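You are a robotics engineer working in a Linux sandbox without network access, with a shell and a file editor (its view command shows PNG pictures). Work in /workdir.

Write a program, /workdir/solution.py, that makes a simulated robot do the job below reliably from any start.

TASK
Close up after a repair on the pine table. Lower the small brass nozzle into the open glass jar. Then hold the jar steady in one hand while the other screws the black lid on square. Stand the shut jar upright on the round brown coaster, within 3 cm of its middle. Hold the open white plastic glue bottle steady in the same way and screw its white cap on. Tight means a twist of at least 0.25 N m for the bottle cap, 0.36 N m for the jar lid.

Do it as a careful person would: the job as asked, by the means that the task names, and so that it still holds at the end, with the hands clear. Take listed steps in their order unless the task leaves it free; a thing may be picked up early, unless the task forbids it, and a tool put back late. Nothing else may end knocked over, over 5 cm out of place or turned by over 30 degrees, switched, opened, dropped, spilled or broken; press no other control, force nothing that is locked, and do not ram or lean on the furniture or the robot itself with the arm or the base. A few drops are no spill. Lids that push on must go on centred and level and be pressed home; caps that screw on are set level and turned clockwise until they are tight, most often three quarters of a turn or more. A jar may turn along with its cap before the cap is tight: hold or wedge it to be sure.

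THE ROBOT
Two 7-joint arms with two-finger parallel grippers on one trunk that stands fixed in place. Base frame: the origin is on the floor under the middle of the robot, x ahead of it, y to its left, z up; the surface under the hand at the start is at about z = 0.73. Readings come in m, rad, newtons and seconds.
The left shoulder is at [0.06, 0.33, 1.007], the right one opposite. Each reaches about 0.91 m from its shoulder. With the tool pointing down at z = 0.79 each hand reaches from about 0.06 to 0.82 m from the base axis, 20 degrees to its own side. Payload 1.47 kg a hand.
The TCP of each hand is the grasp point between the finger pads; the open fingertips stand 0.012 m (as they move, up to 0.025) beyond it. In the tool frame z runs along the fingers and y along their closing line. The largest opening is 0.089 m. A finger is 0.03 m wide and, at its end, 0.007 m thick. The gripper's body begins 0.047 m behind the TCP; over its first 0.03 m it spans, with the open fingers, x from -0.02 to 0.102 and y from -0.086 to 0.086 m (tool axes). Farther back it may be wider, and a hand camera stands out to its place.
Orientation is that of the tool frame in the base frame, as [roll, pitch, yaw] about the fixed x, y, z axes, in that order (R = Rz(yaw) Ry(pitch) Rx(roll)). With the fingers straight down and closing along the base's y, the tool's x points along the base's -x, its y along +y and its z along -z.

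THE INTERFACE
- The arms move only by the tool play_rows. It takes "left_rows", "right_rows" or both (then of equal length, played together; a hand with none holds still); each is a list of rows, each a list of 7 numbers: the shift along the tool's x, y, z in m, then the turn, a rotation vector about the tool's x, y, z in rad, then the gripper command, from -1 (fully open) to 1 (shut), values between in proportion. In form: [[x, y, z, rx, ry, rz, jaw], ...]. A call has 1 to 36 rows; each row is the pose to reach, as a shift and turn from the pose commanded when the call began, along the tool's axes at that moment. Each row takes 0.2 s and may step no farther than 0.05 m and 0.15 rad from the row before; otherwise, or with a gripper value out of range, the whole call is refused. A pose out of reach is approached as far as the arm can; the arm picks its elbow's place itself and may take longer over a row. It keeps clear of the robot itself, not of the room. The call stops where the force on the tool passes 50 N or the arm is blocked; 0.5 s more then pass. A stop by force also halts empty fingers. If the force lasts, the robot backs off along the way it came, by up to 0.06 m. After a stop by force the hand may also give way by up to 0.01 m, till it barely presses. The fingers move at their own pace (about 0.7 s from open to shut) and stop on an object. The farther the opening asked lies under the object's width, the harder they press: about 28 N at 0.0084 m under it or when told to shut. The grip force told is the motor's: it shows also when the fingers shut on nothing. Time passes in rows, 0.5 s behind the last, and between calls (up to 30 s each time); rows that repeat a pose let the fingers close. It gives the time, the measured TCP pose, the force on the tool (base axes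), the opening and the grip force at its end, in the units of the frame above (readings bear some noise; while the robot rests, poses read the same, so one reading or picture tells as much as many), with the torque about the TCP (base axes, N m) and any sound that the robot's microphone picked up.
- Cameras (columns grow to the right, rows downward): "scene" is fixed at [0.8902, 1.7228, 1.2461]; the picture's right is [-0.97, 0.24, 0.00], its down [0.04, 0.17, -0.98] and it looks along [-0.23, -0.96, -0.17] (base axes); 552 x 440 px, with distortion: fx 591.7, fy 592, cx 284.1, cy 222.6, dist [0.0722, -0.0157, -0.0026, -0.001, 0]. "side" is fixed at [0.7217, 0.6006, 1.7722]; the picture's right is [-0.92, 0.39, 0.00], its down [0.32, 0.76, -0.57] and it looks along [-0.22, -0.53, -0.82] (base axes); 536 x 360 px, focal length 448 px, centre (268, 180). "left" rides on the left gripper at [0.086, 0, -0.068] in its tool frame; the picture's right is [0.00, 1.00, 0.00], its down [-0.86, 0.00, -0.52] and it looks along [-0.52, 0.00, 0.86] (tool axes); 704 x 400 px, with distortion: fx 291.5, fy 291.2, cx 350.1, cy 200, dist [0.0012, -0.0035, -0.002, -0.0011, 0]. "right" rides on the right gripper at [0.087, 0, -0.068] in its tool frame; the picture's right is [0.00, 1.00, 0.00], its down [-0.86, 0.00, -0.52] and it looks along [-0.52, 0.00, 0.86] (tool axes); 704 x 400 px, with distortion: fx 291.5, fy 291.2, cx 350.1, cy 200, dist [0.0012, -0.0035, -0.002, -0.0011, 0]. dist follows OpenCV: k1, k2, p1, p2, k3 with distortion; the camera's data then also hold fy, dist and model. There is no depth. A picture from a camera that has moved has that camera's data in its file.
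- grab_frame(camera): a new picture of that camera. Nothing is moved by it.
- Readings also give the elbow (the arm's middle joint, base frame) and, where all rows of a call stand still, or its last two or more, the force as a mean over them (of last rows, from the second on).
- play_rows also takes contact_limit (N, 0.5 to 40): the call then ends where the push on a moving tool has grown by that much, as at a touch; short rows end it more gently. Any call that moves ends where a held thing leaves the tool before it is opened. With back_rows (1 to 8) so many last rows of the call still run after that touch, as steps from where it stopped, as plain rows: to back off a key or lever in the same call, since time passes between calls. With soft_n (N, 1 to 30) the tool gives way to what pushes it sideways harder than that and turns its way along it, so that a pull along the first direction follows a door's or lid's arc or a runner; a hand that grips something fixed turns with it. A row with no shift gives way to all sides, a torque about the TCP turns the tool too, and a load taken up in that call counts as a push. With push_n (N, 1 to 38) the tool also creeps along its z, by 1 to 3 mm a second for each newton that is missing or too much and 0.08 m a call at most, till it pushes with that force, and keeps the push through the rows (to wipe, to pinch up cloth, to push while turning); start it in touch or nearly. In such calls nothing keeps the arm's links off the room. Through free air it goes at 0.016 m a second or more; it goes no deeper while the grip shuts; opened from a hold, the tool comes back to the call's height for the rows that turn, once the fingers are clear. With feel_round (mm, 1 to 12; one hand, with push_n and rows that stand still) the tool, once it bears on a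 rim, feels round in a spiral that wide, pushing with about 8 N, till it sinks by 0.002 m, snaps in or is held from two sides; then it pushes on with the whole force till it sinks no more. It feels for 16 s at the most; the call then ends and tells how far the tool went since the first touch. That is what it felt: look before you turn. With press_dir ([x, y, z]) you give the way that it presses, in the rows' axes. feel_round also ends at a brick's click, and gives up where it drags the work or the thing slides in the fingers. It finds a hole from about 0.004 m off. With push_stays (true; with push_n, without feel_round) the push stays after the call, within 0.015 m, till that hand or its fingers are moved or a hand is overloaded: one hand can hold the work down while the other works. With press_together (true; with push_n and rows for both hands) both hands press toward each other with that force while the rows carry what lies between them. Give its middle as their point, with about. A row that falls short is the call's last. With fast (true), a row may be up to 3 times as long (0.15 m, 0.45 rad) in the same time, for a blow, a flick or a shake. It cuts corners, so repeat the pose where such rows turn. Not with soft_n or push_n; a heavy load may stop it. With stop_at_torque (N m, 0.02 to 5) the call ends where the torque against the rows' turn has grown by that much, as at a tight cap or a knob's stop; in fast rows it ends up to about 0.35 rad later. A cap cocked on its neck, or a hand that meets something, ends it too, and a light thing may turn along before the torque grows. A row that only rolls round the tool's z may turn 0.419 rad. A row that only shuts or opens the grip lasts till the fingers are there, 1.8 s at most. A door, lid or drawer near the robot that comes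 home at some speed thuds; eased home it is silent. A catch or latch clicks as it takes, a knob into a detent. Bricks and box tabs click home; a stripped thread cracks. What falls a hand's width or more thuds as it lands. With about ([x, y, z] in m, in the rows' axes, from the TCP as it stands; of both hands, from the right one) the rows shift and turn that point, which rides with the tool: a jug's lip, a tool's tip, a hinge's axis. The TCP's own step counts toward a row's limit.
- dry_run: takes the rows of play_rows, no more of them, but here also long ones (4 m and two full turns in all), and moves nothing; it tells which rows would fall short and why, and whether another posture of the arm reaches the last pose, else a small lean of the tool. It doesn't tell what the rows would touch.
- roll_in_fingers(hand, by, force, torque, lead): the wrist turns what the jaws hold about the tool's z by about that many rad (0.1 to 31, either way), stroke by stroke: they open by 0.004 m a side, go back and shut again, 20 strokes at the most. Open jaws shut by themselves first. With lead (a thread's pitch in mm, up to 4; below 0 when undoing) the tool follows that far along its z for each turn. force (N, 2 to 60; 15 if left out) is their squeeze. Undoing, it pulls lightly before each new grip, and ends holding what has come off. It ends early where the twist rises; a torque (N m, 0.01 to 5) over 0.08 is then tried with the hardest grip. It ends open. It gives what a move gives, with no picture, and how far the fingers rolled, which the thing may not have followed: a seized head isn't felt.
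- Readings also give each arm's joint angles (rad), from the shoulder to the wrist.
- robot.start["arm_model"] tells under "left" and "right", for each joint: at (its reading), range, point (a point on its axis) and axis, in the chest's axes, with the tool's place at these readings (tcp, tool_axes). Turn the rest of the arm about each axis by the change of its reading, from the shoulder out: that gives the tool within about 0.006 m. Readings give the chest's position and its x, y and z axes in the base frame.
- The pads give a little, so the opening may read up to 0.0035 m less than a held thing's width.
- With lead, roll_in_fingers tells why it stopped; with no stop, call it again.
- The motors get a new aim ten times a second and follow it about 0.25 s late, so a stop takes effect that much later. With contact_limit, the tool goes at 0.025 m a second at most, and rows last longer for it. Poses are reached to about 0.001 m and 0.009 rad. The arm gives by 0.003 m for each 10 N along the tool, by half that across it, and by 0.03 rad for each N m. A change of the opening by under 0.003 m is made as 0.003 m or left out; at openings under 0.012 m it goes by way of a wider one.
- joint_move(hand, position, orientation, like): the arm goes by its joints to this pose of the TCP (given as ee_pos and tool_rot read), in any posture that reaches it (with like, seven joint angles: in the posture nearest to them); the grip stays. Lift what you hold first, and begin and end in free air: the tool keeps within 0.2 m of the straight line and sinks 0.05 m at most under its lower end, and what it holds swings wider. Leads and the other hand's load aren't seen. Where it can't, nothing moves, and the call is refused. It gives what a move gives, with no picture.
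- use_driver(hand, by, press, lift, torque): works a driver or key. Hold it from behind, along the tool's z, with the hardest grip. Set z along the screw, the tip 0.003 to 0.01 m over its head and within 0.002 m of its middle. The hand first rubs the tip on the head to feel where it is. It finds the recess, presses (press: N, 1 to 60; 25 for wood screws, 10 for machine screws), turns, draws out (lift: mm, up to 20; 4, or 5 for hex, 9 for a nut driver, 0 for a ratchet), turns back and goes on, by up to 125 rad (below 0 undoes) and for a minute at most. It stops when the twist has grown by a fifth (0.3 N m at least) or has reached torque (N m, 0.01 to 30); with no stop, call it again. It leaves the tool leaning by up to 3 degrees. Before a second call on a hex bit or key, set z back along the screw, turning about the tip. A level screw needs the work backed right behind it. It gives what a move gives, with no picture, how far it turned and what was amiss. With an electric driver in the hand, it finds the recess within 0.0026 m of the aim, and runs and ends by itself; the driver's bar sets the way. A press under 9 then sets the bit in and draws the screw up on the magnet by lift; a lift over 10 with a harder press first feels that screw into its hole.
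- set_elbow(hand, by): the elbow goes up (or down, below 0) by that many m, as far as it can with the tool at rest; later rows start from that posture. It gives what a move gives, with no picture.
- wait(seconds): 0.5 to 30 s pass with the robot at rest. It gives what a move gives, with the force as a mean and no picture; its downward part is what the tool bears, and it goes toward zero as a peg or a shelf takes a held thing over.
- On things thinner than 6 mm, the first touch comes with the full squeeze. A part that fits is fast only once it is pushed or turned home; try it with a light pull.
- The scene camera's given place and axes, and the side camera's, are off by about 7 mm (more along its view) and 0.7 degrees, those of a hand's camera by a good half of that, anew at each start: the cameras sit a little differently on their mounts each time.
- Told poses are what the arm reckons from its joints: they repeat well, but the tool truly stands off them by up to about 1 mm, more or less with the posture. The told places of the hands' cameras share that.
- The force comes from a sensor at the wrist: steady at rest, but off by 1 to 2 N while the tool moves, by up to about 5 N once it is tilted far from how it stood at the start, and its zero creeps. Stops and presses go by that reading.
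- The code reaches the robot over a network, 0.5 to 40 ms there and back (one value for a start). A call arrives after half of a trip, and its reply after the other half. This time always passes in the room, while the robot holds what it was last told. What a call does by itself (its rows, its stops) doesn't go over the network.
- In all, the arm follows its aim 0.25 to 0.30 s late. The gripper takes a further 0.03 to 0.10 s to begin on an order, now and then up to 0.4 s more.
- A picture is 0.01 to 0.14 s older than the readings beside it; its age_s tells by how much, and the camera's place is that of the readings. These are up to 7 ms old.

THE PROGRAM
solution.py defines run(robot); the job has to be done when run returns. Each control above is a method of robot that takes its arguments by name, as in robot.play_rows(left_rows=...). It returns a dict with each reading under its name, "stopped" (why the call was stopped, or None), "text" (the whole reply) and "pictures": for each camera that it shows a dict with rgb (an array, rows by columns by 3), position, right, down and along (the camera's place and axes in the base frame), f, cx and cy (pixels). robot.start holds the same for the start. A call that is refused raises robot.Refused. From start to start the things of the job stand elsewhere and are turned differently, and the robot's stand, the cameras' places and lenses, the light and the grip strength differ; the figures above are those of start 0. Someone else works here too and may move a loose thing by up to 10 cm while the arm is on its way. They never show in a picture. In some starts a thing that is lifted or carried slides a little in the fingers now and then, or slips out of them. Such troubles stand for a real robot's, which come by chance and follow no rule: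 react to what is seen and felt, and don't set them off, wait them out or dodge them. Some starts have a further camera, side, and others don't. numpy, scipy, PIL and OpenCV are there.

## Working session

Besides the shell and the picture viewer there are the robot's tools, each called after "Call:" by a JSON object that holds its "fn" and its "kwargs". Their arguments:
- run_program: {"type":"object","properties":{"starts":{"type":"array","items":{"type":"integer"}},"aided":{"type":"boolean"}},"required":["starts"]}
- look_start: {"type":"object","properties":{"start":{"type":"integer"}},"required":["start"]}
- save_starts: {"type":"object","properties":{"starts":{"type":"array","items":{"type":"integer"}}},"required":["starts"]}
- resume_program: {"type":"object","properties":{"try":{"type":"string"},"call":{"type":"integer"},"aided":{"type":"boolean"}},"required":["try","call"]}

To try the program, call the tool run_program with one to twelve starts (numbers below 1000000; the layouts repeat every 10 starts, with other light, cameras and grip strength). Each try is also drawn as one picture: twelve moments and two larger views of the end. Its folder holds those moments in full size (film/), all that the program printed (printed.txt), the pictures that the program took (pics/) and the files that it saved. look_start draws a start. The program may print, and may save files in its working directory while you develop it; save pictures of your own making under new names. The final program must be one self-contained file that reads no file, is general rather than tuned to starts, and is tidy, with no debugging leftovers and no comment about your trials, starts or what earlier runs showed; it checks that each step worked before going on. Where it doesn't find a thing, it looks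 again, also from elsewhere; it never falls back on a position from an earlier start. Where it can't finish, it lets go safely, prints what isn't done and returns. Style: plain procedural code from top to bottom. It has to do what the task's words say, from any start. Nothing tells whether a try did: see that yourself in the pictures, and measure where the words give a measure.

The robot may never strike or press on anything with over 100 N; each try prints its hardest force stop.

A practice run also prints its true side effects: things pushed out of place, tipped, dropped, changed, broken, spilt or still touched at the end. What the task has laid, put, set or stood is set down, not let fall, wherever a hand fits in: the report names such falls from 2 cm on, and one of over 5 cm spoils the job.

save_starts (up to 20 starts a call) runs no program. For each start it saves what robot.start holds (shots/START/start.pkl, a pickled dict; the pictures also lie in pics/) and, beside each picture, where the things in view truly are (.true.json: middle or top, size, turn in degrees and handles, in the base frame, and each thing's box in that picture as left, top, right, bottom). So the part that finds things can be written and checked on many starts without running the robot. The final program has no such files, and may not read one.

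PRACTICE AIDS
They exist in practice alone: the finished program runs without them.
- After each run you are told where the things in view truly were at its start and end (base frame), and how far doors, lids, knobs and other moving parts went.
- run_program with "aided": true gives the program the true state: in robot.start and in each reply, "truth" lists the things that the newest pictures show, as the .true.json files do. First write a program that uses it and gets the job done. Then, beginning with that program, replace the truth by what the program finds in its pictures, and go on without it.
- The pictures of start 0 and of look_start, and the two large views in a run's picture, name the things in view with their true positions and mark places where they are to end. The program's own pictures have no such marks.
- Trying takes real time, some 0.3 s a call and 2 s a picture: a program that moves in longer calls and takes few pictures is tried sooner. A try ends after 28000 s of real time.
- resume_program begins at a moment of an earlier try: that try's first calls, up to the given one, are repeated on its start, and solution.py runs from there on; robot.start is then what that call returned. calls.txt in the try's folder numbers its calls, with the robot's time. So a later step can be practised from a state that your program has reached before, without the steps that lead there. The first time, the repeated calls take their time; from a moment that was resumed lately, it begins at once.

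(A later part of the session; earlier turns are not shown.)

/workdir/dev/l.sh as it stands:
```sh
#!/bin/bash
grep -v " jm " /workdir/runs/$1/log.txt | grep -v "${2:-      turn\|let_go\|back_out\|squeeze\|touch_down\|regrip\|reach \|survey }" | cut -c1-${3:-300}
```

Call:
{"fn": "run_program", "kwargs": {"starts": [100,101,102,103,104,105,106,107,108,109,110,111], "aided": true}}

```text
start 100: the program ran to its end; ended at 566 s after 358 calls; force stops 0; side effects: none; picture: runs/028_start100/film.png
truly, at the start (base frame, m): spray nozzle middle [0.31, -0.048, 0.751], turned -103.0 degrees; jar of fittings middle [0.447, 0.036, 0.779], turned 4.0 degrees; coaster middle [0.877, -0.316, 0.734], turned 12.0 degrees; wood glue bottle middle [0.653, 0.221, 0.799], turned -136.0 degrees; laptop slash key middle [0.698, -0.083, 0.747], slid to -0.0 (shut 0.0, open 0.002); laptop stop key middle [0.697, -0.064, 0.747], slid to -0.0 (shut 0.0, open 0.002); laptop space bar middle [0.677, 0.003, 0.747], slid to -0.0 (shut 0.0, open 0.002); laptop comma key middle [0.697, -0.045, 0.747], slid to -0.0 (shut 0.0, open 0.002); laptop m key middle [0.697, -0.026, 0.747], slid to -0.0 (shut 0.0, open 0.002); laptop n key middle [0.696, -0.007, 0.747], slid to -0.0 (shut 0.0, open 0.002); laptop semicolon key middle [0.717, -0.078, 0.747], slid to -0.0 (shut 0.0, open 0.002); laptop l key middle [0.716, -0.059, 0.747], slid to -0.0 (shut 0.0, open 0.002); laptop enter key middle [0.717, -0.109, 0.747], slid to -0.0 (shut 0.0, open 0.002); jar lid middle [0.39, 0.159, 0.737], turned -90.0 degrees; laptop k key middle [0.716, -0.04, 0.747], slid to -0.0 (shut 0.0, open 0.002); laptop b key middle [0.696, 0.012, 0.747], slid to -0.0 (shut 0.0, open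 0.002)
truly, at the end (base frame, m): spray nozzle middle [0.893, -0.315, 0.75], turned 129.0 degrees; jar of fittings middle [0.892, -0.314, 0.787], turned -60.0 degrees; coaster middle [0.877, -0.316, 0.734], turned 12.0 degrees; wood glue bottle middle [0.653, 0.222, 0.799], turned -136.0 degrees
truly, parts that move: laptop slash key slides from 0 (shut) to 2 (open) mm: -0 at the start, -0 to -0 on the way, -0 at the end; laptop stop key slides from 0 (shut) to 2 (open) mm: -0 at the start, -0 to -0 on the way, -0 at the end; laptop space bar slides from 0 (shut) to 2 (open) mm: -0 at the start, -0 to -0 on the way, -0 at the end; laptop comma key slides from 0 (shut) to 2 (open) mm: -0 at the start, -0 to -0 on the way, -0 at the end; laptop m key slides from 0 (shut) to 2 (open) mm: -0 at the start, -0 to -0 on the way, -0 at the end; laptop n key slides from 0 (shut) to 2 (open) mm: -0 at the start, -0 to -0 on the way, -0 at the end; laptop semicolon key slides from 0 (shut) to 2 (open) mm: -0 at the start, -0 to -0 on the way, -0 at the end; laptop l key slides from 0 (shut) to 2 (open) mm: -0 at the start, -0 to -0 on the way, -0 at the end
Setback: the right hand stayed 0.004 m short of its aim (no stop was told).
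Next: screw the lid on the jar.
[197] height_over_seat lid -> 0.0006 cpu 0.1 p=[0.446, 0.0367, 0.8421] F=[0.1, 0.2, -0.5] Tz=0.0 o=0.066 
[237] screw jar ->  cpu 0.2 p=[0.4459, 0.0377, 0.8426] F=[0.9, -0.3, 0.0] Tz=0.55 o=0.0556 
Setback: the jar slipped out of the right hand.
Next: screw the cap on the bottle.
[493] height_over_seat cap -> -0.0006 cpu 0.0 p=[0.6512, 0.2225, 0.8848] F=[-0.2, 0.6, -0.4] Tz=0.01 o=0.0464 
[528] screw bottle ->  cpu 0.1 p=[0.6514, 0.2228, 0.8855] F=[0.0, 0.1, -0.4] Tz=0.37 o=0.0368

start 101: the program ran to its end; ended at 502 s after 319 calls; force stops 0; side effects: none; picture: runs/028_start101/film.png
truly, at the start (base frame, m): spray nozzle middle [0.336, -0.254, 0.751], turned 76.0 degrees; jar of fittings middle [0.402, -0.032, 0.779], turned -110.0 degrees; coaster middle [0.684, -0.351, 0.734], turned -48.0 degrees; wood glue bottle middle [0.592, 0.23, 0.799], turned 42.0 degrees; jar lid middle [0.34, 0.109, 0.737], turned -90.0 degrees; bottle cap middle [0.34, 0.309, 0.738], turned -90.0 degrees; laptop slash key middle [0.648, -0.083, 0.747], slid to -0.0 (shut 0.0, open 0.002); laptop stop key middle [0.647, -0.064, 0.747], slid to -0.0 (shut 0.0, open 0.002); laptop space bar middle [0.627, 0.003, 0.747], slid to -0.0 (shut 0.0, open 0.002); laptop comma key middle [0.647, -0.045, 0.747], slid to -0.0 (shut 0.0, open 0.002); laptop m key middle [0.647, -0.026, 0.747], slid to -0.0 (shut 0.0, open 0.002); laptop n key middle [0.646, -0.007, 0.747], slid to -0.0 (shut 0.0, open 0.002); laptop enter key middle [0.667, -0.109, 0.747], slid to -0.0 (shut 0.0, open 0.002); laptop semicolon key middle [0.667, -0.078, 0.747], slid to -0.0 (shut 0.0, open 0.002); laptop l key middle [0.666, -0.059, 0.747], slid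 to -0.0 (shut 0.0, open 0.002); laptop b key middle [0.646, 0.012, 0.747], slid to -0.0 (shut 0.0, open 0.002)
truly, at the end (base frame, m): spray nozzle middle [0.685, -0.367, 0.763], turned 92.0 degrees; jar of fittings middle [0.686, -0.354, 0.787], turned -122.0 degrees; coaster middle [0.684, -0.351, 0.734], turned -49.0 degrees; wood glue bottle middle [0.593, 0.23, 0.799], turned 41.0 degrees; bottle cap middle [0.593, 0.23, 0.864], turned 11.0 degrees; jar lid middle [0.686, -0.354, 0.832], turned -21.0 degrees
truly, parts that move: laptop slash key slides from 0 (shut) to 2 (open) mm: -0 at the start, -0 to -0 on the way, -0 at the end; laptop stop key slides from 0 (shut) to 2 (open) mm: -0 at the start, -0 to -0 on the way, -0 at the end; laptop space bar slides from 0 (shut) to 2 (open) mm: -0 at the start, -0 to -0 on the way, -0 at the end; laptop comma key slides from 0 (shut) to 2 (open) mm: -0 at the start, -0 to -0 on the way, -0 at the end; laptop m key slides from 0 (shut) to 2 (open) mm: -0 at the start, -0 to -0 on the way, -0 at the end; laptop n key slides from 0 (shut) to 2 (open) mm: -0 at the start, -0 to -0 on the way, -0 at the end; laptop enter key slides from 0 (shut) to 2 (open) mm: -0 at the start, -0 to -0 on the way, -0 at the end; laptop semicolon key slides from 0 (shut) to 2 (open) mm: -0 at the start, -0 to -0 on the way, -0 at the end
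Next: screw the lid on the jar.
[192] height_over_seat lid -> 0.0009 cpu 0.0 p=[0.4024, -0.0329, 0.8421] F=[-0.4, -0.2, 0.3] Tz=-0.01 o=0.0659 
[232] screw jar ->  cpu 0.1 p=[0.4032, -0.0319, 0.8417] F=[0.2, -1.1, 0.4] Tz=0.53 o=0.0556 
Next: screw the cap on the bottle.
[423] height_over_seat cap -> -0.0003 cpu 0.0 p=[0.5934, 0.2315, 0.8852] F=[-0.6, -0.4, 0.1] Tz=-0.01 o=0.0463 
[460] screw bottle ->  cpu 0.1 p=[0.5938, 0.2305, 0.8852] F=[-0.7, -1.3, 0.1] Tz=0.36 o=0.0368

start 102: the program ran to its end; ended at 559 s after 347 calls; force stops 0; side effects: none; picture: runs/028_start102/film.png
truly, at the start (base frame, m): spray nozzle middle [0.522, -0.328, 0.751], turned 75.0 degrees; jar of fittings middle [0.35, -0.053, 0.779], turned 160.0 degrees; coaster middle [0.774, -0.378, 0.734], turned -143.0 degrees; wood glue bottle middle [0.414, 0.219, 0.799], turned -18.0 degrees; jar lid middle [0.34, 0.065, 0.737], turned -90.0 degrees; bottle cap middle [0.34, 0.265, 0.738], turned -90.0 degrees; laptop z key middle [0.645, 0.088, 0.747], slid to -0.0 (shut 0.0, open 0.002); laptop x key middle [0.645, 0.069, 0.747], slid to -0.0 (shut 0.0, open 0.002); laptop c key middle [0.645, 0.05, 0.747], slid to -0.0 (shut 0.0, open 0.002); laptop space bar middle [0.627, 0.003, 0.747], slid to -0.0 (shut 0.0, open 0.002); laptop v key middle [0.646, 0.031, 0.747], slid to -0.0 (shut 0.0, open 0.002); laptop a key middle [0.664, 0.093, 0.747], slid to -0.0 (shut 0.0, open 0.002)
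truly, at the end (base frame, m): spray nozzle middle [0.771, -0.378, 0.763], turned 116.0 degrees; jar of fittings middle [0.775, -0.38, 0.787], turned 169.0 degrees; coaster middle [0.774, -0.378, 0.734], turned -144.0 degrees; wood glue bottle middle [0.413, 0.218, 0.799], turned -17.0 degrees; bottle cap middle [0.413, 0.218, 0.864], turned -95.0 degrees
truly, parts that move: laptop z key slides from 0 (shut) to 2 (open) mm: -0 at the start, -0 to -0 on the way, -0 at the end; laptop x key slides from 0 (shut) to 2 (open) mm: -0 at the start, -0 to -0 on the way, -0 at the end; laptop c key slides from 0 (shut) to 2 (open) mm: -0 at the start, -0 to -0 on the way, -0 at the end; laptop space bar slides from 0 (shut) to 2 (open) mm: -0 at the start, -0 to -0 on the way, -0 at the end; laptop v key slides from 0 (shut) to 2 (open) mm: -0 at the start, -0 to -0 on the way, -0 at the end; laptop a key slides from 0 (shut) to 2 (open) mm: -0 at the start, -0 to -0 on the way, -0 at the end; laptop s key slides from 0 (shut) to 2 (open) mm: -0 at the start, -0 to -0 on the way, -0 at the end; laptop d key slides from 0 (shut) to 2 (open) mm: -0 at the start, -0 to -0 on the way, -0 at the end
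Next: screw the lid on the jar.
[201] height_over_seat lid -> 0.0007 cpu 0.1 p=[0.3487, -0.0539, 0.8425] F=[0.0, -0.1, 0.1] Tz=-0.01 o=0.0659 
[238] screw jar ->  cpu 0.1 p=[0.3495, -0.053, 0.8424] F=[-0.1, 0.0, -0.3] Tz=0.51 o=0.0555 
Setback: the jar slipped out of the right hand.
Next: screw the cap on the bottle.
[478] height_over_seat cap -> -0.0004 cpu 0.0 p=[0.4136, 0.2176, 0.8856] F=[0.3, -0.5, 0.1] Tz=0.0 o=0.0462 
[518] screw bottle ->  cpu 0.1 p=[0.414, 0.2181, 0.8846] F=[0.3, -0.8, -0.1] Tz=0.35 o=0.0363

start 103: the program ran to its end; ended at 492 s after 306 calls; force stops 0; side effects: none; picture: runs/028_start103/film.png
truly, at the start (base frame, m): spray nozzle middle [0.479, -0.368, 0.751], turned -122.0 degrees; jar of fittings middle [0.375, -0.143, 0.779], turned -176.0 degrees; coaster middle [0.642, -0.435, 0.734], turned -42.0 degrees; wood glue bottle middle [0.345, 0.22, 0.799], turned 33.0 degrees; laptop slash key middle [0.598, -0.133, 0.747], slid to -0.0 (shut 0.0, open 0.002); laptop enter key middle [0.617, -0.159, 0.747], slid to -0.0 (shut 0.0, open 0.002); laptop stop key middle [0.597, -0.114, 0.747], slid to -0.0 (shut 0.0, open 0.002); bottle cap middle [0.212, 0.15, 0.738], turned -90.0 degrees; laptop semicolon key middle [0.617, -0.128, 0.747], slid to -0.0 (shut 0.0, open 0.002); laptop comma key middle [0.597, -0.095, 0.747], slid to -0.0 (shut 0.0, open 0.002); laptop l key middle [0.616, -0.109, 0.747], slid to -0.0 (shut 0.0, open 0.002); laptop m key middle [0.597, -0.076, 0.747], slid to -0.0 (shut 0.0, open 0.002); jar lid middle [0.212, -0.05, 0.737], turned -90.0 degrees; laptop space bar middle [0.577, -0.048, 0.747], slid to -0.0 (shut 0.0, open 0.002); laptop p key middle [0.636, -0.123, 0.747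], slid to -0.0 (shut 0.0, open 0.002); laptop k key middle [0.616, -0.09, 0.747], slid to -0.0 (shut 0.0, open 0.002)
truly, at the end (base frame, m): jar of fittings middle [0.64, -0.437, 0.787], turned 165.0 degrees; coaster middle [0.642, -0.435, 0.734], turned -42.0 degrees; wood glue bottle middle [0.345, 0.22, 0.799], turned 33.0 degrees; bottle cap middle [0.345, 0.22, 0.864], turned 115.0 degrees; jar lid middle [0.64, -0.437, 0.832], turned -55.0 degrees
truly, parts that move: laptop slash key slides from 0 (shut) to 2 (open) mm: -0 at the start, -0 to -0 on the way, -0 at the end; laptop enter key slides from 0 (shut) to 2 (open) mm: -0 at the start, -0 to -0 on the way, -0 at the end; laptop stop key slides from 0 (shut) to 2 (open) mm: -0 at the start, -0 to -0 on the way, -0 at the end; laptop semicolon key slides from 0 (shut) to 2 (open) mm: -0 at the start, -0 to -0 on the way, -0 at the end; laptop comma key slides from 0 (shut) to 2 (open) mm: -0 at the start, -0 to -0 on the way, -0 at the end; laptop l key slides from 0 (shut) to 2 (open) mm: -0 at the start, -0 to -0 on the way, -0 at the end; laptop m key slides from 0 (shut) to 2 (open) mm: -0 at the start, -0 to -0 on the way, -0 at the end; laptop space bar slides from 0 (shut) to 2 (open) mm: -0 at the start, -0 to -0 on the way, -0 at the end
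Next: screw the lid on the jar.
[191] height_over_seat lid -> 0.0007 cpu 0.1 p=[0.375, -0.1439, 0.842] F=[0.1, 0.0, 0.2] Tz=0.0 o=0.066 
[234] screw jar ->  cpu 0.2 p=[0.3738, -0.143, 0.8422] F=[-1.6, 2.0, 0.6] Tz=0.54 o=0.0556 
Next: screw the cap on the bottle.
[413] height_over_seat cap -> -0.0003 cpu 0.0 p=[0.3438, 0.2192, 0.8859] F=[0.4, 0.2, 0.1] Tz=0.0 o=0.0472 
[450] screw bottle ->  cpu 0.2 p=[0.3444, 0.2191, 0.8853] F=[0.2, 0.0, 0.0] Tz=0.36 o=0.0364

start 104: the program ran to its end; ended at 527 s after 307 calls; force stops 0; side effects: none; picture: runs/028_start104/film.png
truly, at the start (base frame, m): spray nozzle middle [0.265, -0.21, 0.751], turned 150.0 degrees; jar of fittings middle [0.439, -0.212, 0.779], turned 108.0 degrees; coaster middle [0.82, -0.385, 0.734], turned 165.0 degrees; wood glue bottle middle [0.268, 0.131, 0.799], turned -12.0 degrees; jar lid middle [0.305, 0.0, 0.737], turned -90.0 degrees; laptop z key middle [0.645, 0.088, 0.747], slid to -0.0 (shut 0.0, open 0.002); laptop x key middle [0.645, 0.069, 0.747], slid to -0.0 (shut 0.0, open 0.002); bottle cap middle [0.305, 0.2, 0.738], turned -90.0 degrees; laptop space bar middle [0.627, 0.003, 0.747], slid to -0.0 (shut 0.0, open 0.002); laptop c key middle [0.645, 0.05, 0.747], slid to -0.0 (shut 0.0, open 0.002); laptop v key middle [0.646, 0.031, 0.747], slid to -0.0 (shut 0.0, open 0.002); laptop b key middle [0.646, 0.012, 0.747], slid to -0.0 (shut 0.0, open 0.002); laptop a key middle [0.664, 0.093, 0.747], slid to -0.0 (shut 0.0, open 0.002); laptop s key middle [0.664, 0.074, 0.747], slid to -0.0 (shut 0.0, open 0.002); laptop d key middle [0.664, 0.055, 0.747], slid to -0.0 (shut 0.0, open 0.002); laptop n key middle [0.646, -0.007, 0.747], slid to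 -0.0 (shut 0.0, open 0.002)
truly, at the end (base frame, m): spray nozzle middle [0.813, -0.387, 0.763], turned -138.0 degrees; jar of fittings middle [0.819, -0.387, 0.787], turned 165.0 degrees; coaster middle [0.82, -0.385, 0.734], turned 165.0 degrees; wood glue bottle middle [0.268, 0.131, 0.799], turned -12.0 degrees; bottle cap middle [0.268, 0.131, 0.864], turned 10.0 degrees
truly, parts that move: laptop z key slides from 0 (shut) to 2 (open) mm: -0 at the start, -0 to -0 on the way, -0 at the end; laptop x key slides from 0 (shut) to 2 (open) mm: -0 at the start, -0 to -0 on the way, -0 at the end; laptop space bar slides from 0 (shut) to 2 (open) mm: -0 at the start, -0 to -0 on the way, -0 at the end; laptop c key slides from 0 (shut) to 2 (open) mm: -0 at the start, -0 to -0 on the way, -0 at the end; laptop v key slides from 0 (shut) to 2 (open) mm: -0 at the start, -0 to -0 on the way, -0 at the end; laptop b key slides from 0 (shut) to 2 (open) mm: -0 at the start, -0 to -0 on the way, -0 at the end; laptop a key slides from 0 (shut) to 2 (open) mm: -0 at the start, -0 to -0 on the way, -0 at the end; laptop s key slides from 0 (shut) to 2 (open) mm: -0 at the start, -0 to -0 on the way, -0 at the end
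Next: screw the lid on the jar.
[216] height_over_seat lid -> 0.0006 cpu 0.0 p=[0.44, -0.2167, 0.8422] F=[0.1, 0.3, 0.0] Tz=-0.01 o=0.066 
[268] screw jar ->  cpu 0.2 p=[0.4372, -0.2161, 0.8418] F=[-3.5, 1.1, 1.2] Tz=0.5 o=0.0556 
Next: screw the cap on the bottle.
[453] height_over_seat cap -> -0.0007 cpu 0.0 p=[0.2681, 0.1305, 0.885] F=[0.6, 0.1, -0.3] Tz=0.0 o=0.0464 
[485] screw bottle ->  cpu 0.1 p=[0.2683, 0.1304, 0.8853] F=[-0.3, -0.4, -0.5] Tz=0.37 o=0.0364

start 105: the program ran to its end; ended at 1224 s after 525 calls; force stops 0; side effects: fitting jar tipped; picture: runs/028_start105/film.png
truly, at the start (base frame, m): spray nozzle middle [0.381, -0.231, 0.751], turned -125.0 degrees; jar of fittings middle [0.373, -0.065, 0.779], turned 120.0 degrees; coaster middle [0.691, -0.341, 0.734], turned 9.0 degrees; wood glue bottle middle [0.395, 0.233, 0.799], turned 119.0 degrees; laptop slash key middle [0.598, -0.083, 0.747], slid to -0.0 (shut 0.0, open 0.002); laptop stop key middle [0.597, -0.064, 0.747], slid to -0.0 (shut 0.0, open 0.002); laptop comma key middle [0.597, -0.045, 0.747], slid to -0.0 (shut 0.0, open 0.002); laptop enter key middle [0.617, -0.109, 0.747], slid to -0.0 (shut 0.0, open 0.002); jar lid middle [0.29, 0.149, 0.737], turned -90.0 degrees; laptop semicolon key middle [0.617, -0.078, 0.747], slid to -0.0 (shut 0.0, open 0.002); laptop m key middle [0.597, -0.026, 0.747], slid to -0.0 (shut 0.0, open 0.002); laptop l key middle [0.616, -0.059, 0.747], slid to -0.0 (shut 0.0, open 0.002); laptop space bar middle [0.577, 0.003, 0.747], slid to -0.0 (shut 0.0, open 0.002); laptop k key middle [0.616, -0.04, 0.747], slid to -0.0 (shut 0.0, open 0.002); laptop n key middle [0.596, -0.007, 0.747], slid to -0.0 (shut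 0.0, open 0.002); laptop middle [0.605, -0.037, 0.738], turned -89.0 degrees
truly, at the end (base frame, m): jar of fittings middle [0.425, -0.135, 0.762], turned 8.0 degrees; coaster middle [0.691, -0.341, 0.734], turned 9.0 degrees; wood glue bottle middle [0.395, 0.233, 0.799], turned 119.0 degrees; bottle cap middle [0.29, 0.349, 0.738], turned -90.0 degrees; jar lid middle [0.432, -0.18, 0.761], turned 11.0 degrees
truly, parts that move: laptop slash key slides from 0 (shut) to 2 (open) mm: -0 at the start, -0 to -0 on the way, -0 at the end; laptop stop key slides from 0 (shut) to 2 (open) mm: -0 at the start, -0 to -0 on the way, -0 at the end; laptop comma key slides from 0 (shut) to 2 (open) mm: -0 at the start, -0 to -0 on the way, -0 at the end; laptop enter key slides from 0 (shut) to 2 (open) mm: -0 at the start, -0 to -0 on the way, -0 at the end; laptop semicolon key slides from 0 (shut) to 2 (open) mm: -0 at the start, -0 to -0 on the way, -0 at the end; laptop m key slides from 0 (shut) to 2 (open) mm: -0 at the start, -0 to -0 on the way, -0 at the end; laptop l key slides from 0 (shut) to 2 (open) mm: -0 at the start, -0 to -0 on the way, -0 at the end; laptop space bar slides from 0 (shut) to 2 (open) mm: -0 at the start, -0 to -0 on the way, -0 at the end
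Next: screw the lid on the jar.
[198] height_over_seat lid -> 0.0008 cpu 0.0 p=[0.3743, -0.0659, 0.8428] F=[-0.3, 0.2, -0.7] Tz=0.01 o=0.066 
[253] screw jar ->  cpu 0.2 p=[0.374, -0.0661, 0.8429] F=[0.4, -1.1, -0.5] Tz=0.5 o=0.0548 
Setback: the jar slipped out of the right hand.
Setback: the jar could not be found.
Setback: no way was found to carry the jar.
Setback: the jar could not be found.
Setback: the jar could not be found.
Setback: the jar could not be found.
Setback: the jar could not be found.
Setback: the jar could not be found.
Setback: the jar is no longer to be seen.
Setback: no way was found to carry the jar.
Setback: the jar could not be found.
Setback: the jar could not be found.
Setback: the jar could not be found.
Setback: no way was found to carry the jar.
Not done: stand the jar on the coaster.
Not done: screw the cap on the bottle.

start 106: the program ran to its end; ended at 522 s after 324 calls; force stops 0; side effects: none; picture: runs/028_start106/film.png
truly, at the start (base frame, m): spray nozzle middle [0.328, 0.042, 0.751], turned 119.0 degrees; jar of fittings middle [0.436, -0.122, 0.779], turned -67.0 degrees; coaster middle [0.753, -0.354, 0.734], turned 88.0 degrees; wood glue bottle middle [0.415, 0.183, 0.799], turned -25.0 degrees; jar lid middle [0.34, 0.153, 0.737], turned -90.0 degrees; bottle cap middle [0.34, 0.353, 0.738], turned -90.0 degrees; laptop slash key middle [0.648, -0.083, 0.747], slid to -0.0 (shut 0.0, open 0.002); laptop z key middle [0.645, 0.088, 0.747], slid to -0.0 (shut 0.0, open 0.002); laptop enter key middle [0.667, -0.109, 0.747], slid to -0.0 (shut 0.0, open 0.002); laptop stop key middle [0.647, -0.064, 0.747], slid to -0.0 (shut 0.0, open 0.002); laptop x key middle [0.645, 0.069,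 0.747], slid to -0.0 (shut 0.0, open 0.002); laptop a key middle [0.664, 0.093, 0.747], slid to -0.0 (shut 0.0, open 0.002); laptop semicolon key middle [0.667, -0.078, 0.747], slid to -0.0 (shut 0.0, open 0.002); laptop comma key middle [0.647, -0.045, 0.747], slid to -0.0 (shut 0.0, open 0.002); laptop c key middle [0.645, 0.05, 0.747], slid to -0.0 (shut 0.0, open 0.002); laptop s key middle [0.664, 0.074, 0.747], slid to -0.0 (shut 0.0, open 0.002)
truly, at the end (base frame, m): spray nozzle middle [0.738, -0.36, 0.763], turned 83.0 degrees; jar of fittings middle [0.754, -0.352, 0.787], turned -42.0 degrees; coaster middle [0.753, -0.354, 0.734], turned 88.0 degrees; wood glue bottle middle [0.416, 0.184, 0.799], turned -26.0 degrees; bottle cap middle [0.416, 0.184, 0.864], turned -1.0 degrees
truly, parts that move: laptop slash key slides from 0 (shut) to 2 (open) mm: -0 at the start, -0 to -0 on the way, -0 at the end; laptop z key slides from 0 (shut) to 2 (open) mm: -0 at the start, -0 to -0 on the way, -0 at the end; laptop enter key slides from 0 (shut) to 2 (open) mm: -0 at the start, -0 to -0 on the way, -0 at the end; laptop stop key slides from 0 (shut) to 2 (open) mm: -0 at the start, -0 to -0 on the way, -0 at the end; laptop x key slides from 0 (shut) to 2 (open) mm: -0 at the start, -0 to -0 on the way, -0 at the end; laptop a key slides from 0 (shut) to 2 (open) mm: -0 at the start, -0 to -0 on the way, -0 at the end; laptop semicolon key slides from 0 (shut) to 2 (open) mm: -0 at the start, -0 to -0 on the way, -0 at the end; laptop comma key slides from 0 (shut) to 2 (open) mm: -0 at the start, -0 to -0 on the way, -0 at the end
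Next: screw the lid on the jar.
[196] height_over_seat lid -> 0.0006 cpu 0.0 p=[0.436, -0.121, 0.8424] F=[0.1, 0.0, 0.2] Tz=0.0 o=0.066 
[250] screw jar ->  cpu 0.2 p=[0.4366, -0.1207, 0.8425] F=[-0.5, -1.5, 0.3] Tz=0.5 o=0.0552 
Next: screw the cap on the bottle.
[444] height_over_seat cap -> -0.0003 cpu 0.0 p=[0.4151, 0.1831, 0.8849] F=[-0.1, -0.5, 0.3] Tz=0.01 o=0.0464 
[482] screw bottle ->  cpu 0.1 p=[0.416, 0.1835, 0.8846] F=[-0.2, -0.6, 0.1] Tz=0.41 o=0.0368

start 107: the program ran to its end; ended at 607 s after 368 calls; force stops 0; side effects: none; picture: runs/028_start107/film.png
truly, at the start (base frame, m): spray nozzle middle [0.364, -0.121, 0.751], turned -97.0 degrees; jar of fittings middle [0.419, -0.228, 0.779], turned -17.0 degrees; coaster middle [0.875, -0.418, 0.734], turned -88.0 degrees; wood glue bottle middle [0.483, 0.278, 0.799], turned -30.0 degrees; jar lid middle [0.39, 0.08, 0.737], turned -90.0 degrees; bottle cap middle [0.39, 0.28, 0.738], turned -90.0 degrees; laptop z key middle [0.695, 0.088, 0.747], slid to -0.0 (shut 0.0, open 0.002); laptop x key middle [0.695, 0.069, 0.747], slid to -0.0 (shut 0.0, open 0.002); laptop space bar middle [0.677, 0.002, 0.747], slid to -0.0 (shut 0.0, open 0.002); laptop c key middle [0.695, 0.05, 0.747], slid to -0.0 (shut 0.0, open 0.002); laptop v key middle [0.696, 0.031, 0.747], slid to -0.0 (shut 0.0, open 0.002); laptop b key middle [0.696, 0.012, 0.747], slid to -0.0 (shut 0.0, open 0.002); laptop a key middle [0.714, 0.093, 0.747], slid to -0.0 (shut 0.0, open 0.002); laptop s key middle [0.714, 0.074, 0.747], slid to -0.0 (shut 0.0, open 0.002); laptop d key middle [0.714, 0.055, 0.747], slid to -0.0 (shut 0.0, open 0.002); laptop n key middle [0.696, -0.007, 0.747],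 slid to -0.0 (shut 0.0, open 0.002)
truly, at the end (base frame, m): spray nozzle middle [0.867, -0.409, 0.763], turned -57.0 degrees; jar of fittings middle [0.875, -0.418, 0.787], turned 55.0 degrees; coaster middle [0.875, -0.418, 0.734], turned -88.0 degrees; wood glue bottle middle [0.485, 0.278, 0.799], turned -31.0 degrees; bottle cap middle [0.485, 0.278, 0.864], turned 11.0 degrees
truly, parts that move: laptop z key slides from 0 (shut) to 2 (open) mm: -0 at the start, -0 to -0 on the way, -0 at the end; laptop x key slides from 0 (shut) to 2 (open) mm: -0 at the start, -0 to -0 on the way, -0 at the end; laptop space bar slides from 0 (shut) to 2 (open) mm: -0 at the start, -0 to -0 on the way, -0 at the end; laptop c key slides from 0 (shut) to 2 (open) mm: -0 at the start, -0 to -0 on the way, -0 at the end; laptop v key slides from 0 (shut) to 2 (open) mm: -0 at the start, -0 to -0 on the way, -0 at the end; laptop b key slides from 0 (shut) to 2 (open) mm: -0 at the start, -0 to -0 on the way, -0 at the end; laptop a key slides from 0 (shut) to 2 (open) mm: -0 at the start, -0 to -0 on the way, -0 at the end; laptop s key slides from 0 (shut) to 2 (open) mm: -0 at the start, -0 to -0 on the way, -0 at the end
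Next: screw the lid on the jar.
Next: screw the lid on the jar.
[292] height_over_seat lid -> 0.0008 cpu 0.1 p=[0.4207, -0.2302, 0.8421] F=[0.2, -0.7, 0.1] Tz=0.0 o=0.0661 
[336] screw jar ->  cpu 0.2 p=[0.4191, -0.2281, 0.8421] F=[-1.3, -0.7, 0.0] Tz=0.49 o=0.0557 
Next: screw the cap on the bottle.
[528] height_over_seat cap -> -0.0004 cpu 0.0 p=[0.4831, 0.2805, 0.8858] F=[0.2, 0.2, 0.4] Tz=0.0 o=0.0473 
[567] screw bottle ->  cpu 0.1 p=[0.4832, 0.2818, 0.8853] F=[0.5, 0.3, -0.2] Tz=0.36 o=0.0364

start 108: the program ran to its end; ended at 529 s after 335 calls; force stops 0; side effects: none; picture: runs/028_start108/film.png
truly, at the start (base frame, m): spray nozzle middle [0.423, -0.016, 0.751], turned 171.0 degrees; jar of fittings middle [0.462, -0.211, 0.779], turned -42.0 degrees; coaster middle [0.824, -0.292, 0.734], turned -83.0 degrees; wood glue bottle middle [0.271, 0.102, 0.799], turned -138.0 degrees; jar lid middle [0.311, 0.0, 0.737], turned -90.0 degrees; bottle cap middle [0.311, 0.2, 0.738], turned -90.0 degrees
truly, at the end (base frame, m): spray nozzle middle [0.817, -0.288, 0.763], turned -79.0 degrees; jar of fittings middle [0.824, -0.291, 0.787], turned 95.0 degrees; coaster middle [0.824, -0.292, 0.734], turned -83.0 degrees; wood glue bottle middle [0.272, 0.102, 0.799], turned -139.0 degrees; bottle cap middle [0.272, 0.102, 0.864], turned -34.0 degrees
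truly, parts that move: laptop z key slides from 0 (shut) to 2 (open) mm: -0 at the start, -0 to -0 on the way, -0 at the end; laptop x key slides from 0 (shut) to 2 (open) mm: -0 at the start, -0 to -0 on the way, -0 at the end; laptop a key slides from 0 (shut) to 2 (open) mm: -0 at the start, -0 to -0 on the way, -0 at the end; laptop c key slides from 0 (shut) to 2 (open) mm: -0 at the start, -0 to -0 on the way, -0 at the end; laptop s key slides from 0 (shut) to 2 (open) mm: -0 at the start, -0 to -0 on the way, -0 at the end; laptop q key slides from 0 (shut) to 2 (open) mm: -0 at the start, -0 to -0 on the way, -0 at the end; laptop d key slides from 0 (shut) to 2 (open) mm: -0 at the start, -0 to -0 on the way, -0 at the end; laptop v key slides from 0 (shut) to 2 (open) mm: -0 at the start, -0 to -0 on the way, -0 at the end
Next: screw the lid on the jar.
[220] height_over_seat lid -> -0.0001 cpu 0.0 p=[0.4603, -0.2105, 0.8417] F=[-0.2, 0.2, 0.3] Tz=0.0 o=0.0659 
[267] screw jar ->  cpu 0.2 p=[0.4606, -0.2104, 0.8421] F=[-0.7, -0.4, 0.1] Tz=0.5 o=0.0562 
Next: screw the cap on the bottle.
[458] height_over_seat cap -> -0.0001 cpu 0.0 p=[0.2717, 0.1025, 0.8851] F=[0.4, 0.1, 0.2] Tz=-0.02 o=0.0472 
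[492] screw bottle ->  cpu 0.1 p=[0.2714, 0.1025, 0.8851] F=[0.2, 0.1, 0.3] Tz=0.33 o=0.0364

start 109: the program ran to its end; ended at 591 s after 355 calls; force stops 0; side effects: none; picture: runs/028_start109/film.png
truly, at the start (base frame, m): spray nozzle middle [0.61, -0.467, 0.751], turned 71.0 degrees; jar of fittings middle [0.333, -0.272, 0.779], turned -16.0 degrees; coaster middle [0.873, -0.451, 0.734], turned 136.0 degrees; wood glue bottle middle [0.51, 0.232, 0.799], turned -128.0 degrees; bottle cap middle [0.39, 0.089, 0.738], turned -90.0 degrees; jar lid middle [0.39, -0.111, 0.737], turned -90.0 degrees; laptop space bar middle [0.677, -0.048, 0.747], slid to -0.0 (shut 0.0, open 0.002)
truly, at the end (base frame, m): spray nozzle middle [0.86, -0.45, 0.763], turned -95.0 degrees; jar of fittings middle [0.876, -0.455, 0.787], turned 103.0 degrees; coaster middle [0.873, -0.451, 0.734], turned 136.0 degrees; wood glue bottle middle [0.512, 0.232, 0.799], turned -128.0 degrees; bottle cap middle [0.512, 0.232, 0.864], turned 55.0 degrees
truly, parts that move: laptop space bar slides from 0 (shut) to 2 (open) mm: -0 at the start, -0 to -0 on the way, -0 at the end; laptop z key slides from 0 (shut) to 2 (open) mm: -0 at the start, -0 to -0 on the way, -0 at the end; laptop x key slides from 0 (shut) to 2 (open) mm: -0 at the start, -0 to -0 on the way, -0 at the end; laptop a key slides from 0 (shut) to 2 (open) mm: -0 at the start, -0 to -0 on the way, -0 at the end; laptop c key slides from 0 (shut) to 2 (open) mm: -0 at the start, -0 to -0 on the way, -0 at the end; laptop s key slides from 0 (shut) to 2 (open) mm: -0 at the start, -0 to -0 on the way, -0 at the end; laptop q key slides from 0 (shut) to 2 (open) mm: -0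 at the start, -0 to -0 on the way, -0 at the end; laptop d key slides from 0 (shut) to 2 (open) mm: -0 at the start, -0 to -0 on the way, -0 at the end
Next: screw the lid on the jar.
Next: screw the lid on the jar.
[278] height_over_seat lid -> 0.0005 cpu 0.0 p=[0.3325, -0.2709, 0.8424] F=[0.1, 0.0, 0.1] Tz=0.0 o=0.0659 
[321] screw jar ->  cpu 0.2 p=[0.3327, -0.2707, 0.8414] F=[0.4, 0.2, 0.1] Tz=0.54 o=0.0552 
Next: screw the cap on the bottle.
[513] height_over_seat cap -> -0.0005 cpu 0.0 p=[0.5103, 0.2369, 0.8854] F=[-0.1, -0.5, 0.4] Tz=0.01 o=0.0468 
[553] screw bottle ->  cpu 0.1 p=[0.5113, 0.236, 0.8858] F=[1.2, 0.3, 0.4] Tz=0.39 o=0.0368

start 110: the program ran to its end; ended at 493 s after 317 calls; force stops 0; side effects: none; picture: runs/028_start110/film.png
truly, at the start (base frame, m): spray nozzle middle [0.31, -0.048, 0.751], turned -103.0 degrees; jar of fittings middle [0.447, 0.036, 0.779], turned 4.0 degrees; coaster middle [0.877, -0.316, 0.734], turned 12.0 degrees; wood glue bottle middle [0.653, 0.221, 0.799], turned -136.0 degrees; jar lid middle [0.39, 0.159, 0.737], turned -90.0 degrees; bottle cap middle [0.39, 0.359, 0.738], turned -90.0 degrees
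truly, at the end (base frame, m): spray nozzle middle [0.882, -0.318, 0.763], turned 145.0 degrees; jar of fittings middle [0.88, -0.319, 0.787], turned -71.0 degrees; coaster middle [0.877, -0.316, 0.734], turned 12.0 degrees; wood glue bottle middle [0.653, 0.22, 0.799], turned -136.0 degrees
truly, parts that move: laptop z key slides from 0 (shut) to 2 (open) mm: -0 at the start, -0 to -0 on the way, -0 at the end; laptop x key slides from 0 (shut) to 2 (open) mm: -0 at the start, -0 to -0 on the way, -0 at the end; laptop a key slides from 0 (shut) to 2 (open) mm: -0 at the start, -0 to -0 on the way, -0 at the end; laptop c key slides from 0 (shut) to 2 (open) mm: -0 at the start, -0 to -0 on the way, -0 at the end; laptop s key slides from 0 (shut) to 2 (open) mm: -0 at the start, -0 to -0 on the way, -0 at the end; laptop q key slides from 0 (shut) to 2 (open) mm: -0 at the start, -0 to -0 on the way, -0 at the end; laptop d key slides from 0 (shut) to 2 (open) mm: -0 at the start, -0 to -0 on the way, -0 at the end; laptop v key slides from 0 (shut) to 2 (open) mm: -0 at the start, -0 to -0 on the way, -0 at the end
Next: screw the lid on the jar.
[187] height_over_seat lid -> 0.001 cpu 0.0 p=[0.4466, 0.0343, 0.8434] F=[0.3, -0.4, -0.1] Tz=0.0 o=0.066 
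[227] screw jar ->  cpu 0.2 p=[0.4473, 0.0355, 0.8426] F=[0.1, -0.2, 0.4] Tz=0.55 o=0.0555 
Next: screw the cap on the bottle.
[418] height_over_seat cap -> 0.0001 cpu 0.0 p=[0.653, 0.219, 0.8848] F=[-0.2, -0.2, 0.1] Tz=0.01 o=0.0472 
[455] screw bottle ->  cpu 0.1 p=[0.6531, 0.2189, 0.8847] F=[0.7, -0.2, 0.2] Tz=0.35 o=0.0364

start 111: the program ran to its end; ended at 520 s after 322 calls; force stops 0; side effects: none; picture: runs/028_start111/film.png
truly, at the start (base frame, m): spray nozzle middle [0.336, -0.254, 0.751], turned 76.0 degrees; jar of fittings middle [0.402, -0.032, 0.779], turned -110.0 degrees; coaster middle [0.684, -0.351, 0.734], turned -48.0 degrees; wood glue bottle middle [0.592, 0.23, 0.799], turned 42.0 degrees; jar lid middle [0.34, 0.109, 0.737], turned -90.0 degrees; bottle cap middle [0.34, 0.309, 0.738], turned -90.0 degrees; laptop slash key middle [0.648, -0.083, 0.747], slid to -0.0 (shut 0.0, open 0.002); laptop stop key middle [0.647, -0.064, 0.747], slid to -0.0 (shut 0.0, open 0.002); laptop enter key middle [0.667, -0.109, 0.747], slid to -0.0 (shut 0.0, open 0.002); laptop comma key middle [0.647, -0.045, 0.747], slid to -0.0 (shut 0.0, open 0.002); laptop semicolon key middle [0.667, -0.078, 0.747], slid to -0.0 (shut 0.0, open 0.002); laptop z key middle [0.645, 0.088, 0.747], slid to -0.0 (shut 0.0, open 0.002); laptop m key middle [0.647, -0.026, 0.747], slid to -0.0 (shut 0.0, open 0.002); laptop space bar middle [0.627, 0.003, 0.747], slid to -0.0 (shut 0.0, open 0.002); laptop l key middle [0.666, -0.059, 0.747], slid to -0.0 (shut 0.0, open 0.002); laptop x key middle [0.645, 0.069, 0.747], slid to -0.0 (shut 0.0, open 0.002)
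truly, at the end (base frame, m): spray nozzle middle [0.694, -0.343, 0.763], turned 14.0 degrees; jar of fittings middle [0.682, -0.351, 0.787], turned 163.0 degrees; coaster middle [0.684, -0.351, 0.734], turned -49.0 degrees; wood glue bottle middle [0.593, 0.23, 0.799], turned 41.0 degrees; bottle cap middle [0.593, 0.23, 0.864], turned 25.0 degrees; jar lid middle [0.682, -0.351, 0.832], turned -81.0 degrees
truly, parts that move: laptop slash key slides from 0 (shut) to 2 (open) mm: -0 at the start, -0 to -0 on the way, -0 at the end; laptop stop key slides from 0 (shut) to 2 (open) mm: -0 at the start, -0 to -0 on the way, -0 at the end; laptop enter key slides from 0 (shut) to 2 (open) mm: -0 at the start, -0 to -0 on the way, -0 at the end; laptop comma key slides from 0 (shut) to 2 (open) mm: -0 at the start, -0 to -0 on the way, -0 at the end; laptop semicolon key slides from 0 (shut) to 2 (open) mm: -0 at the start, -0 to -0 on the way, -0 at the end; laptop z key slides from 0 (shut) to 2 (open) mm: -0 at the start, -0 to -0 on the way, -0 at the end; laptop m key slides from 0 (shut) to 2 (open) mm: -0 at the start, -0 to -0 on the way, -0 at the end; laptop space bar slides from 0 (shut) to 2 (open) mm: -0 at the start, -0 to -0 on the way, -0 at the end
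Next: screw the lid on the jar.
[203] height_over_seat lid -> 0.0008 cpu 0.0 p=[0.4008, -0.0319, 0.8421] F=[0.5, 0.4, -0.4] Tz=-0.01 o=0.0661 
[254] screw jar ->  cpu 0.2 p=[0.4015, -0.0325, 0.8428] F=[0.4, 0.5, -0.6] Tz=0.54 o=0.056 
Next: screw the cap on the bottle.
[434] height_over_seat cap -> -0.0013 cpu 0.0 p=[0.5923, 0.2307, 0.8849] F=[0.9, 0.4, -0.7] Tz=-0.02 o=0.0468 
[473] screw bottle ->  cpu 0.1 p=[0.5921, 0.2296, 0.8853] F=[0.1, -0.2, -0.8] Tz=0.35 o=0.0367
```

```bash
cd /workdir; ls runs | tail -13; dev/l.sh 028_start105 | sed -n '/screw jar/,$p' | head -60
```

```text
027_start17
028_start100
028_start101
028_start102
028_start103
028_start104
028_start105
028_start106
028_start107
028_start108
028_start109
028_start110
028_start111
[253] screw jar ->  cpu 0.2 p=[0.374, -0.0661, 0.8429] F=[0.4, -1.1, -0.5] Tz=0.5 o=0.0548 
[256] lift_clear left ->  cpu 0.0 p=[0.3735, -0.0656, 0.9172] F=[-0.2, 0.3, -0.3] Tz=0.0 o=0.066 
[268]  lift_clear right ->  cpu 0.0 p=[0.3977, -0.1051, 0.8799] F=[0.9, -0.9, -0.8] Tz=0.04 o=0.088 
[273]  lift_clear left ->  cpu 0.0 p=[0.2997, 0.4501, 1.04] F=[-0.1, 0.3, -0.3] Tz=0.02 o=0.0889 
      TRUE lid [0.373, -0.064, 0.901] -> [0.374, -0.066, 0.824] tilt 0
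[276]  lift_clear right ->  cpu 0.0 p=[0.3001, -0.3101, 1.0398] F=[0.0, -0.1, 0.3] Tz=0.0 o=0.0884 
[281]  lift_clear right ->  cpu 0.0 p=[0.6341, -0.2874, 1.0483] F=[-0.2, 0.3, 0.5] Tz=-0.02 o=0.0884 
[286]  sort_out  ->  cpu 2.4 #23 shut jar [ 0.374  -0.0673] s0.86/2.0 err [-0.  -1.3]; bottle [0.3961 0.2351] s0.75/1.3 err [1.1 2.1]; coaster [ 0.6904 -0.3417] s0.79/1.5 err [-0.6 -0.7]; cap [0.2908 0.3502] s0.69/1.0 err [0.8 1.2]
Next: stand the jar on the coaster.
[286]   lift_clear left ->  cpu 0.0 p=[0.4201, 0.1836, 1.0476] F=[-0.2, -0.1, -0.2] Tz=-0.01 o=0.0889 
[292]  shifting_options jar  coaster -> 1 cpu 1.1
[292]  lift_clear right ->  cpu 0.0 p=[0.4184, -0.2166, 1.0478] F=[-0.1, -0.3, -0.4] Tz=-0.02 o=0.0884 
[301]  look_at right jar ->  cpu 0.1 #24 shut jar [ 0.3742 -0.0668] s0.76/1.0 err [ 0.2 -0.8]
[306]  look_at right jar ->  cpu 0.1 #25 shut jar [ 0.3744 -0.0669] s0.73/0.9 err [ 0.4 -0.9]
[317]  grasp jar ->  cpu 0.0 p=[0.3724, -0.0599, 0.7895] F=[-2.9, -0.4, 0.7] Tz=0.48 o=0.0636 
[318] take jar ->  cpu 0.0 p=[0.3725, -0.0593, 0.8303] F=[-3.4, -1.0, 0.3] Tz=0.55 o=0.0625 
[319]   JM SETBACK right to [0.3727, -0.0592, 0.8304] stopped (right hand): the held thing left the tool; the commanded pose is now the measured one from [1.161, 0.932, -0.009, 1.538, -0.754, 1.997, 2.693] to [1.13, 0.704, -0.047, 1.972, -0.852, 1.774, 2.774] got [1.161, 0.932, -0.009, 1.538, -0.754
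Setback: the jar slipped out of the right hand.
[319] lift_clear left ->  cpu 0.0 p=[0.2999, 0.4504, 1.04] F=[-0.3, 0.5, -0.2] Tz=0.01 o=0.0889 stopped (right hand): the held thing left the tool; the commanded pose
[324] lift_clear right ->  cpu 0.0 p=[0.3726, -0.0595, 0.9197] F=[-3.3, -1.0, 0.3] Tz=0.53 o=0.0121 
[326]  lift_clear right ->  cpu 0.0 p=[0.3727, -0.0596, 0.9196] F=[-3.3, -0.8, 0.5] Tz=0.53 o=0.0889 
[330]  lift_clear left ->  cpu 0.0 p=[0.2999, 0.4502, 1.0401] F=[0.3, -0.2, 0.3] Tz=0.01 o=0.0889 
      TRUE nozzle [0.389, -0.072, 0.755] -> [0.427, -0.14, 0.742] tilt 98
      TRUE jar [0.374, -0.066, 0.779] -> [0.425, -0.135, 0.762] tilt 91
      TRUE lid [0.374, -0.066, 0.824] -> [0.432, -0.18, 0.761] tilt 91
[333]  lift_clear right ->  cpu 0.0 p=[0.2998, -0.3101, 1.0405] F=[-0.2, 0.2, 0.1] Tz=0.0 o=0.0889 
[337]  lift_clear right ->  cpu 0.0 p=[0.6345, -0.2878, 1.048] F=[-0.1, -0.1, 0.8] Tz=0.02 o=0.0889 
[342]  sort_out  ->  cpu 2.3 #28 jar MISSING; bottle [0.3957 0.2344] s0.76/1.3 err [0.7 1.4]; coaster [ 0.6902 -0.3412] s0.78/1.3 err [-0.8 -0.2]; cap [0.2907 0.3503] s0.69/1.0 err [0.7 1.3]
[342]  lift_clear left ->  cpu 0.0 p=[0.4202, 0.1836, 1.0476] F=[-0.5, -0.4, -0.5] Tz=-0.01 o=0.0889 
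[350]  sort_out  ->  cpu 2.5 #29 jar MISSING; bottle [0.3944 0.2339] s0.84/2.3 err [-0.6  0.9]; coaster [ 0.6902 -0.3412] s0.78/1.3 err [-0.8 -0.2]; cap [0.2906 0.3501] s0.77/1.6 err [0.6 1.1]
[350]  lift_clear right ->  cpu 0.0 p=[0.4136, -0.2357, 1.0483] F=[1.0, 0.0, -0.3] Tz=0.04 o=0.0889 
[358]  sort_out  ->  cpu 3.9 #30 jar MISSING; bottle [0.3943 0.2337] s0.85/2.6 err [-0.7  0.7]; coaster [ 0.69  -0.341] s0.80/1.7 err [-1.  0.]; cap [0.2906 0.3501] s0.77/1.6 err [0.6 1.1]
[358]  lift_clear left ->  cpu 0.0 p=[0.5339, 0.2638, 1.0475] F=[-0.1, -0.1, 0.2] Tz=0.01 o=0.0889 
[365]  sort_out  ->  cpu 4.1 #31 jar MISSING; bottle [0.395  0.2335] s0.87/3.6 err [0.  0.5]; coaster [ 0.69  -0.341] s0.79/1.8 err [-1. -0.]; cap [0.2906 0.3501] s0.77/1.6 err [0.6 1.1]
[365]  lift_clear right ->  cpu 0.0 p=[0.4309, -0.1163, 1.0467] F=[-0.8, 0.6, 0.1] Tz=0.04 o=0.0889 
[374]  sort_out  ->  cpu 5.1 #32 jar MISSING; bottle [0.395  0.2335] s0.87/3.6 err [0.  0.5]; coaster [ 0.6893 -0.3416] s0.83/2.7 err [-1.7 -0.6]; cap [0.2906 0.3501] s0.77/1.6 err [0.6 1.1]
[374]  lift_clear left ->  cpu 0.0 p=[0.3513, 0.1638, 1.0221] F=[-0.2, -0.1, 0.1] Tz=0.01 o=0.0889 
[384]  sort_out  ->  cpu 5.6 #33 jar MISSING; bottle [0.3951 0.2336] s0.90/4.5 err [0.1 0.6]; coaster [ 0.6893 -0.3416] s0.83/2.7 err [-1.7 -0.6]; cap [0.2902 0.3502] s0.81/2.6 err [0.2 1.2]
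Setback: the jar could not be found.
[384] lift_clear left ->  cpu 0.0 p=[0.3317, 0.2359, 1.0461] F=[-0.5, -0.4, -0.1] Tz=0.03 o=0.0889 
[384] lift_clear right ->  cpu 0.0 p=[0.5021, -0.2679, 1.0461] F=[0.5, -0.1, 0.1] Tz=0.02 o=0.0889 
[384]  lift_clear left ->  cpu 0.0 p=[0.3317, 0.2359, 1.0461] F=[-0.5, -0.4, -0.1] Tz=0.03 o=0.0889 
[392]  lift_clear right ->  cpu 0.0 p=[0.5022, -0.2679, 1.0461] F=[0.8, -0.1, 0.1] Tz=0.03 o=0.0889 
[394]  lift_clear left ->  cpu 0.0 p=[0.2998, 0.4499, 1.0403] F=[-0.4, -0.4, -0.2] Tz=0.01 o=0.0889 
[398]  lift_clear right ->  cpu 0.0 p=[0.2999, -0.3806, 1.04] F=[0.1, 0.5, 0.0] Tz=0.01 o=0.0889 
[402]  lift_clear right ->  cpu 0.0 p=[0.6346, -0.2871, 1.0479] F=[-0.1, 0.1, 0.5] Tz=-0.01 o=0.0889 
[407]  sort_out  ->  cpu 2.3 #36 jar MISSING; bottle [0.3957 0.2347] s0.77/1.3 err [0.7 1.7]; coaster [ 0.6892 -0.3411] s0.79/1.3 err [-1.8 -0.1]; cap [0.2904 0.3506] s0.70/1.0 err [0.4 1.6]
[407]  lift_clear left ->  cpu 0.0 p=[0.4197, 0.1835, 1.0477] F=[-0.1, -0.4, -0.4] Tz=-0.02 o=0.0889 
[414]  sort_out  ->  cpu 3.1 #37 jar MISSING; bottle [0.3944 0.2343] s0.85/2.4 err [-0.6  1.3]; coaster [ 0.6892 -0.3411] s0.79/1.3 err [-1.8 -0.1]; cap [0.2903 0.3506] s0.77/1.6 err [0.3 1.6]
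[414]  lift_clear right ->  cpu 0.0 p=[0.4138, -0.2343, 1.0487] F=[0.6, -0.3, -0.2] Tz=0.01 o=0.0889 
[423]  sort_out  ->  cpu 2.1 #38 jar MISSING; bottle [0.3943 0.2343] s0.85/2.4 err [-0.7  1.3]; coaster [ 0.6891 -0.3405] s0.81/1.9 err [-1.9  0.5]; cap [0.2903 0.3506] s0.77/1.6 err [0.3 1.6]
[423]  lift_clear right ->  cpu 0.0 p=[0.4315, -0.0286, 1.0484] F=[-1.6, 0.0, 0.2] Tz=0.12 o=0.0889 
[432]  lift_clear left ->  cpu 0.0 p=[0.533, 0.2637, 1.0476] F=[0.1, 0.2, 0.2] Tz=-0.02 o=0.0889 
[434]  sort_out  ->  cpu 2.4 #39 jar MISSING; bottle [0.3945 0.2343] s0.87/3.0 err [-0.5  1.3]; coaster [ 0.6891 -0.3405] s0.81/1.9 err [-1.9  0.5]; cap [0.2903 0.3506] s0.77/1.6 err [0.3 1.6]
[434]  lift_clear right ->  cpu 0.0 p=[0.3001, -0.3802, 1.0409] F=[-0.1, 0.8, 0.5] Tz=0.01 o=0.0889 
[440]  sort_out  ->  cpu 5.0 #40 jar MISSING; bottle [0.3945 0.2343] s0.87/3.0 err [-0.5  1.3]; coaster [ 0.6887 -0.3416] s0.85/2.8 err [-2.3 -0.6]; cap [0.2903 0.3506] s0.77/1.6 err [0.3 1.6]
[440]  lift_clear left ->  cpu 0.0 p=[0.351, -0.0045, 1.0478] F=[-0.4, 0.1, 0.0] Tz=-0.04 o=0.0889 
[450]  sort_out  ->  cpu 5.4 #41 shut jar [0.6049 0.4262] s0.50/1.4 err [179.9 561.2]; bottle [0.395  0.2338] s0.90/3.9 err [-0.   0.8]; coaster [ 0.6887 -0.3416] s0.85/2.8 err [-2.3 -0.6]; cap [0.29   0.3502] s0.84/2.6 err [-0.   1.2]
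Next: stand the jar on the coaster.
[450]   lift_clear left ->  cpu 0.0 p=[0.3317, 0.3219, 1.0471] F=[-0.4, 0.2, -0.2] Tz=0.05 o=0.0889 
```

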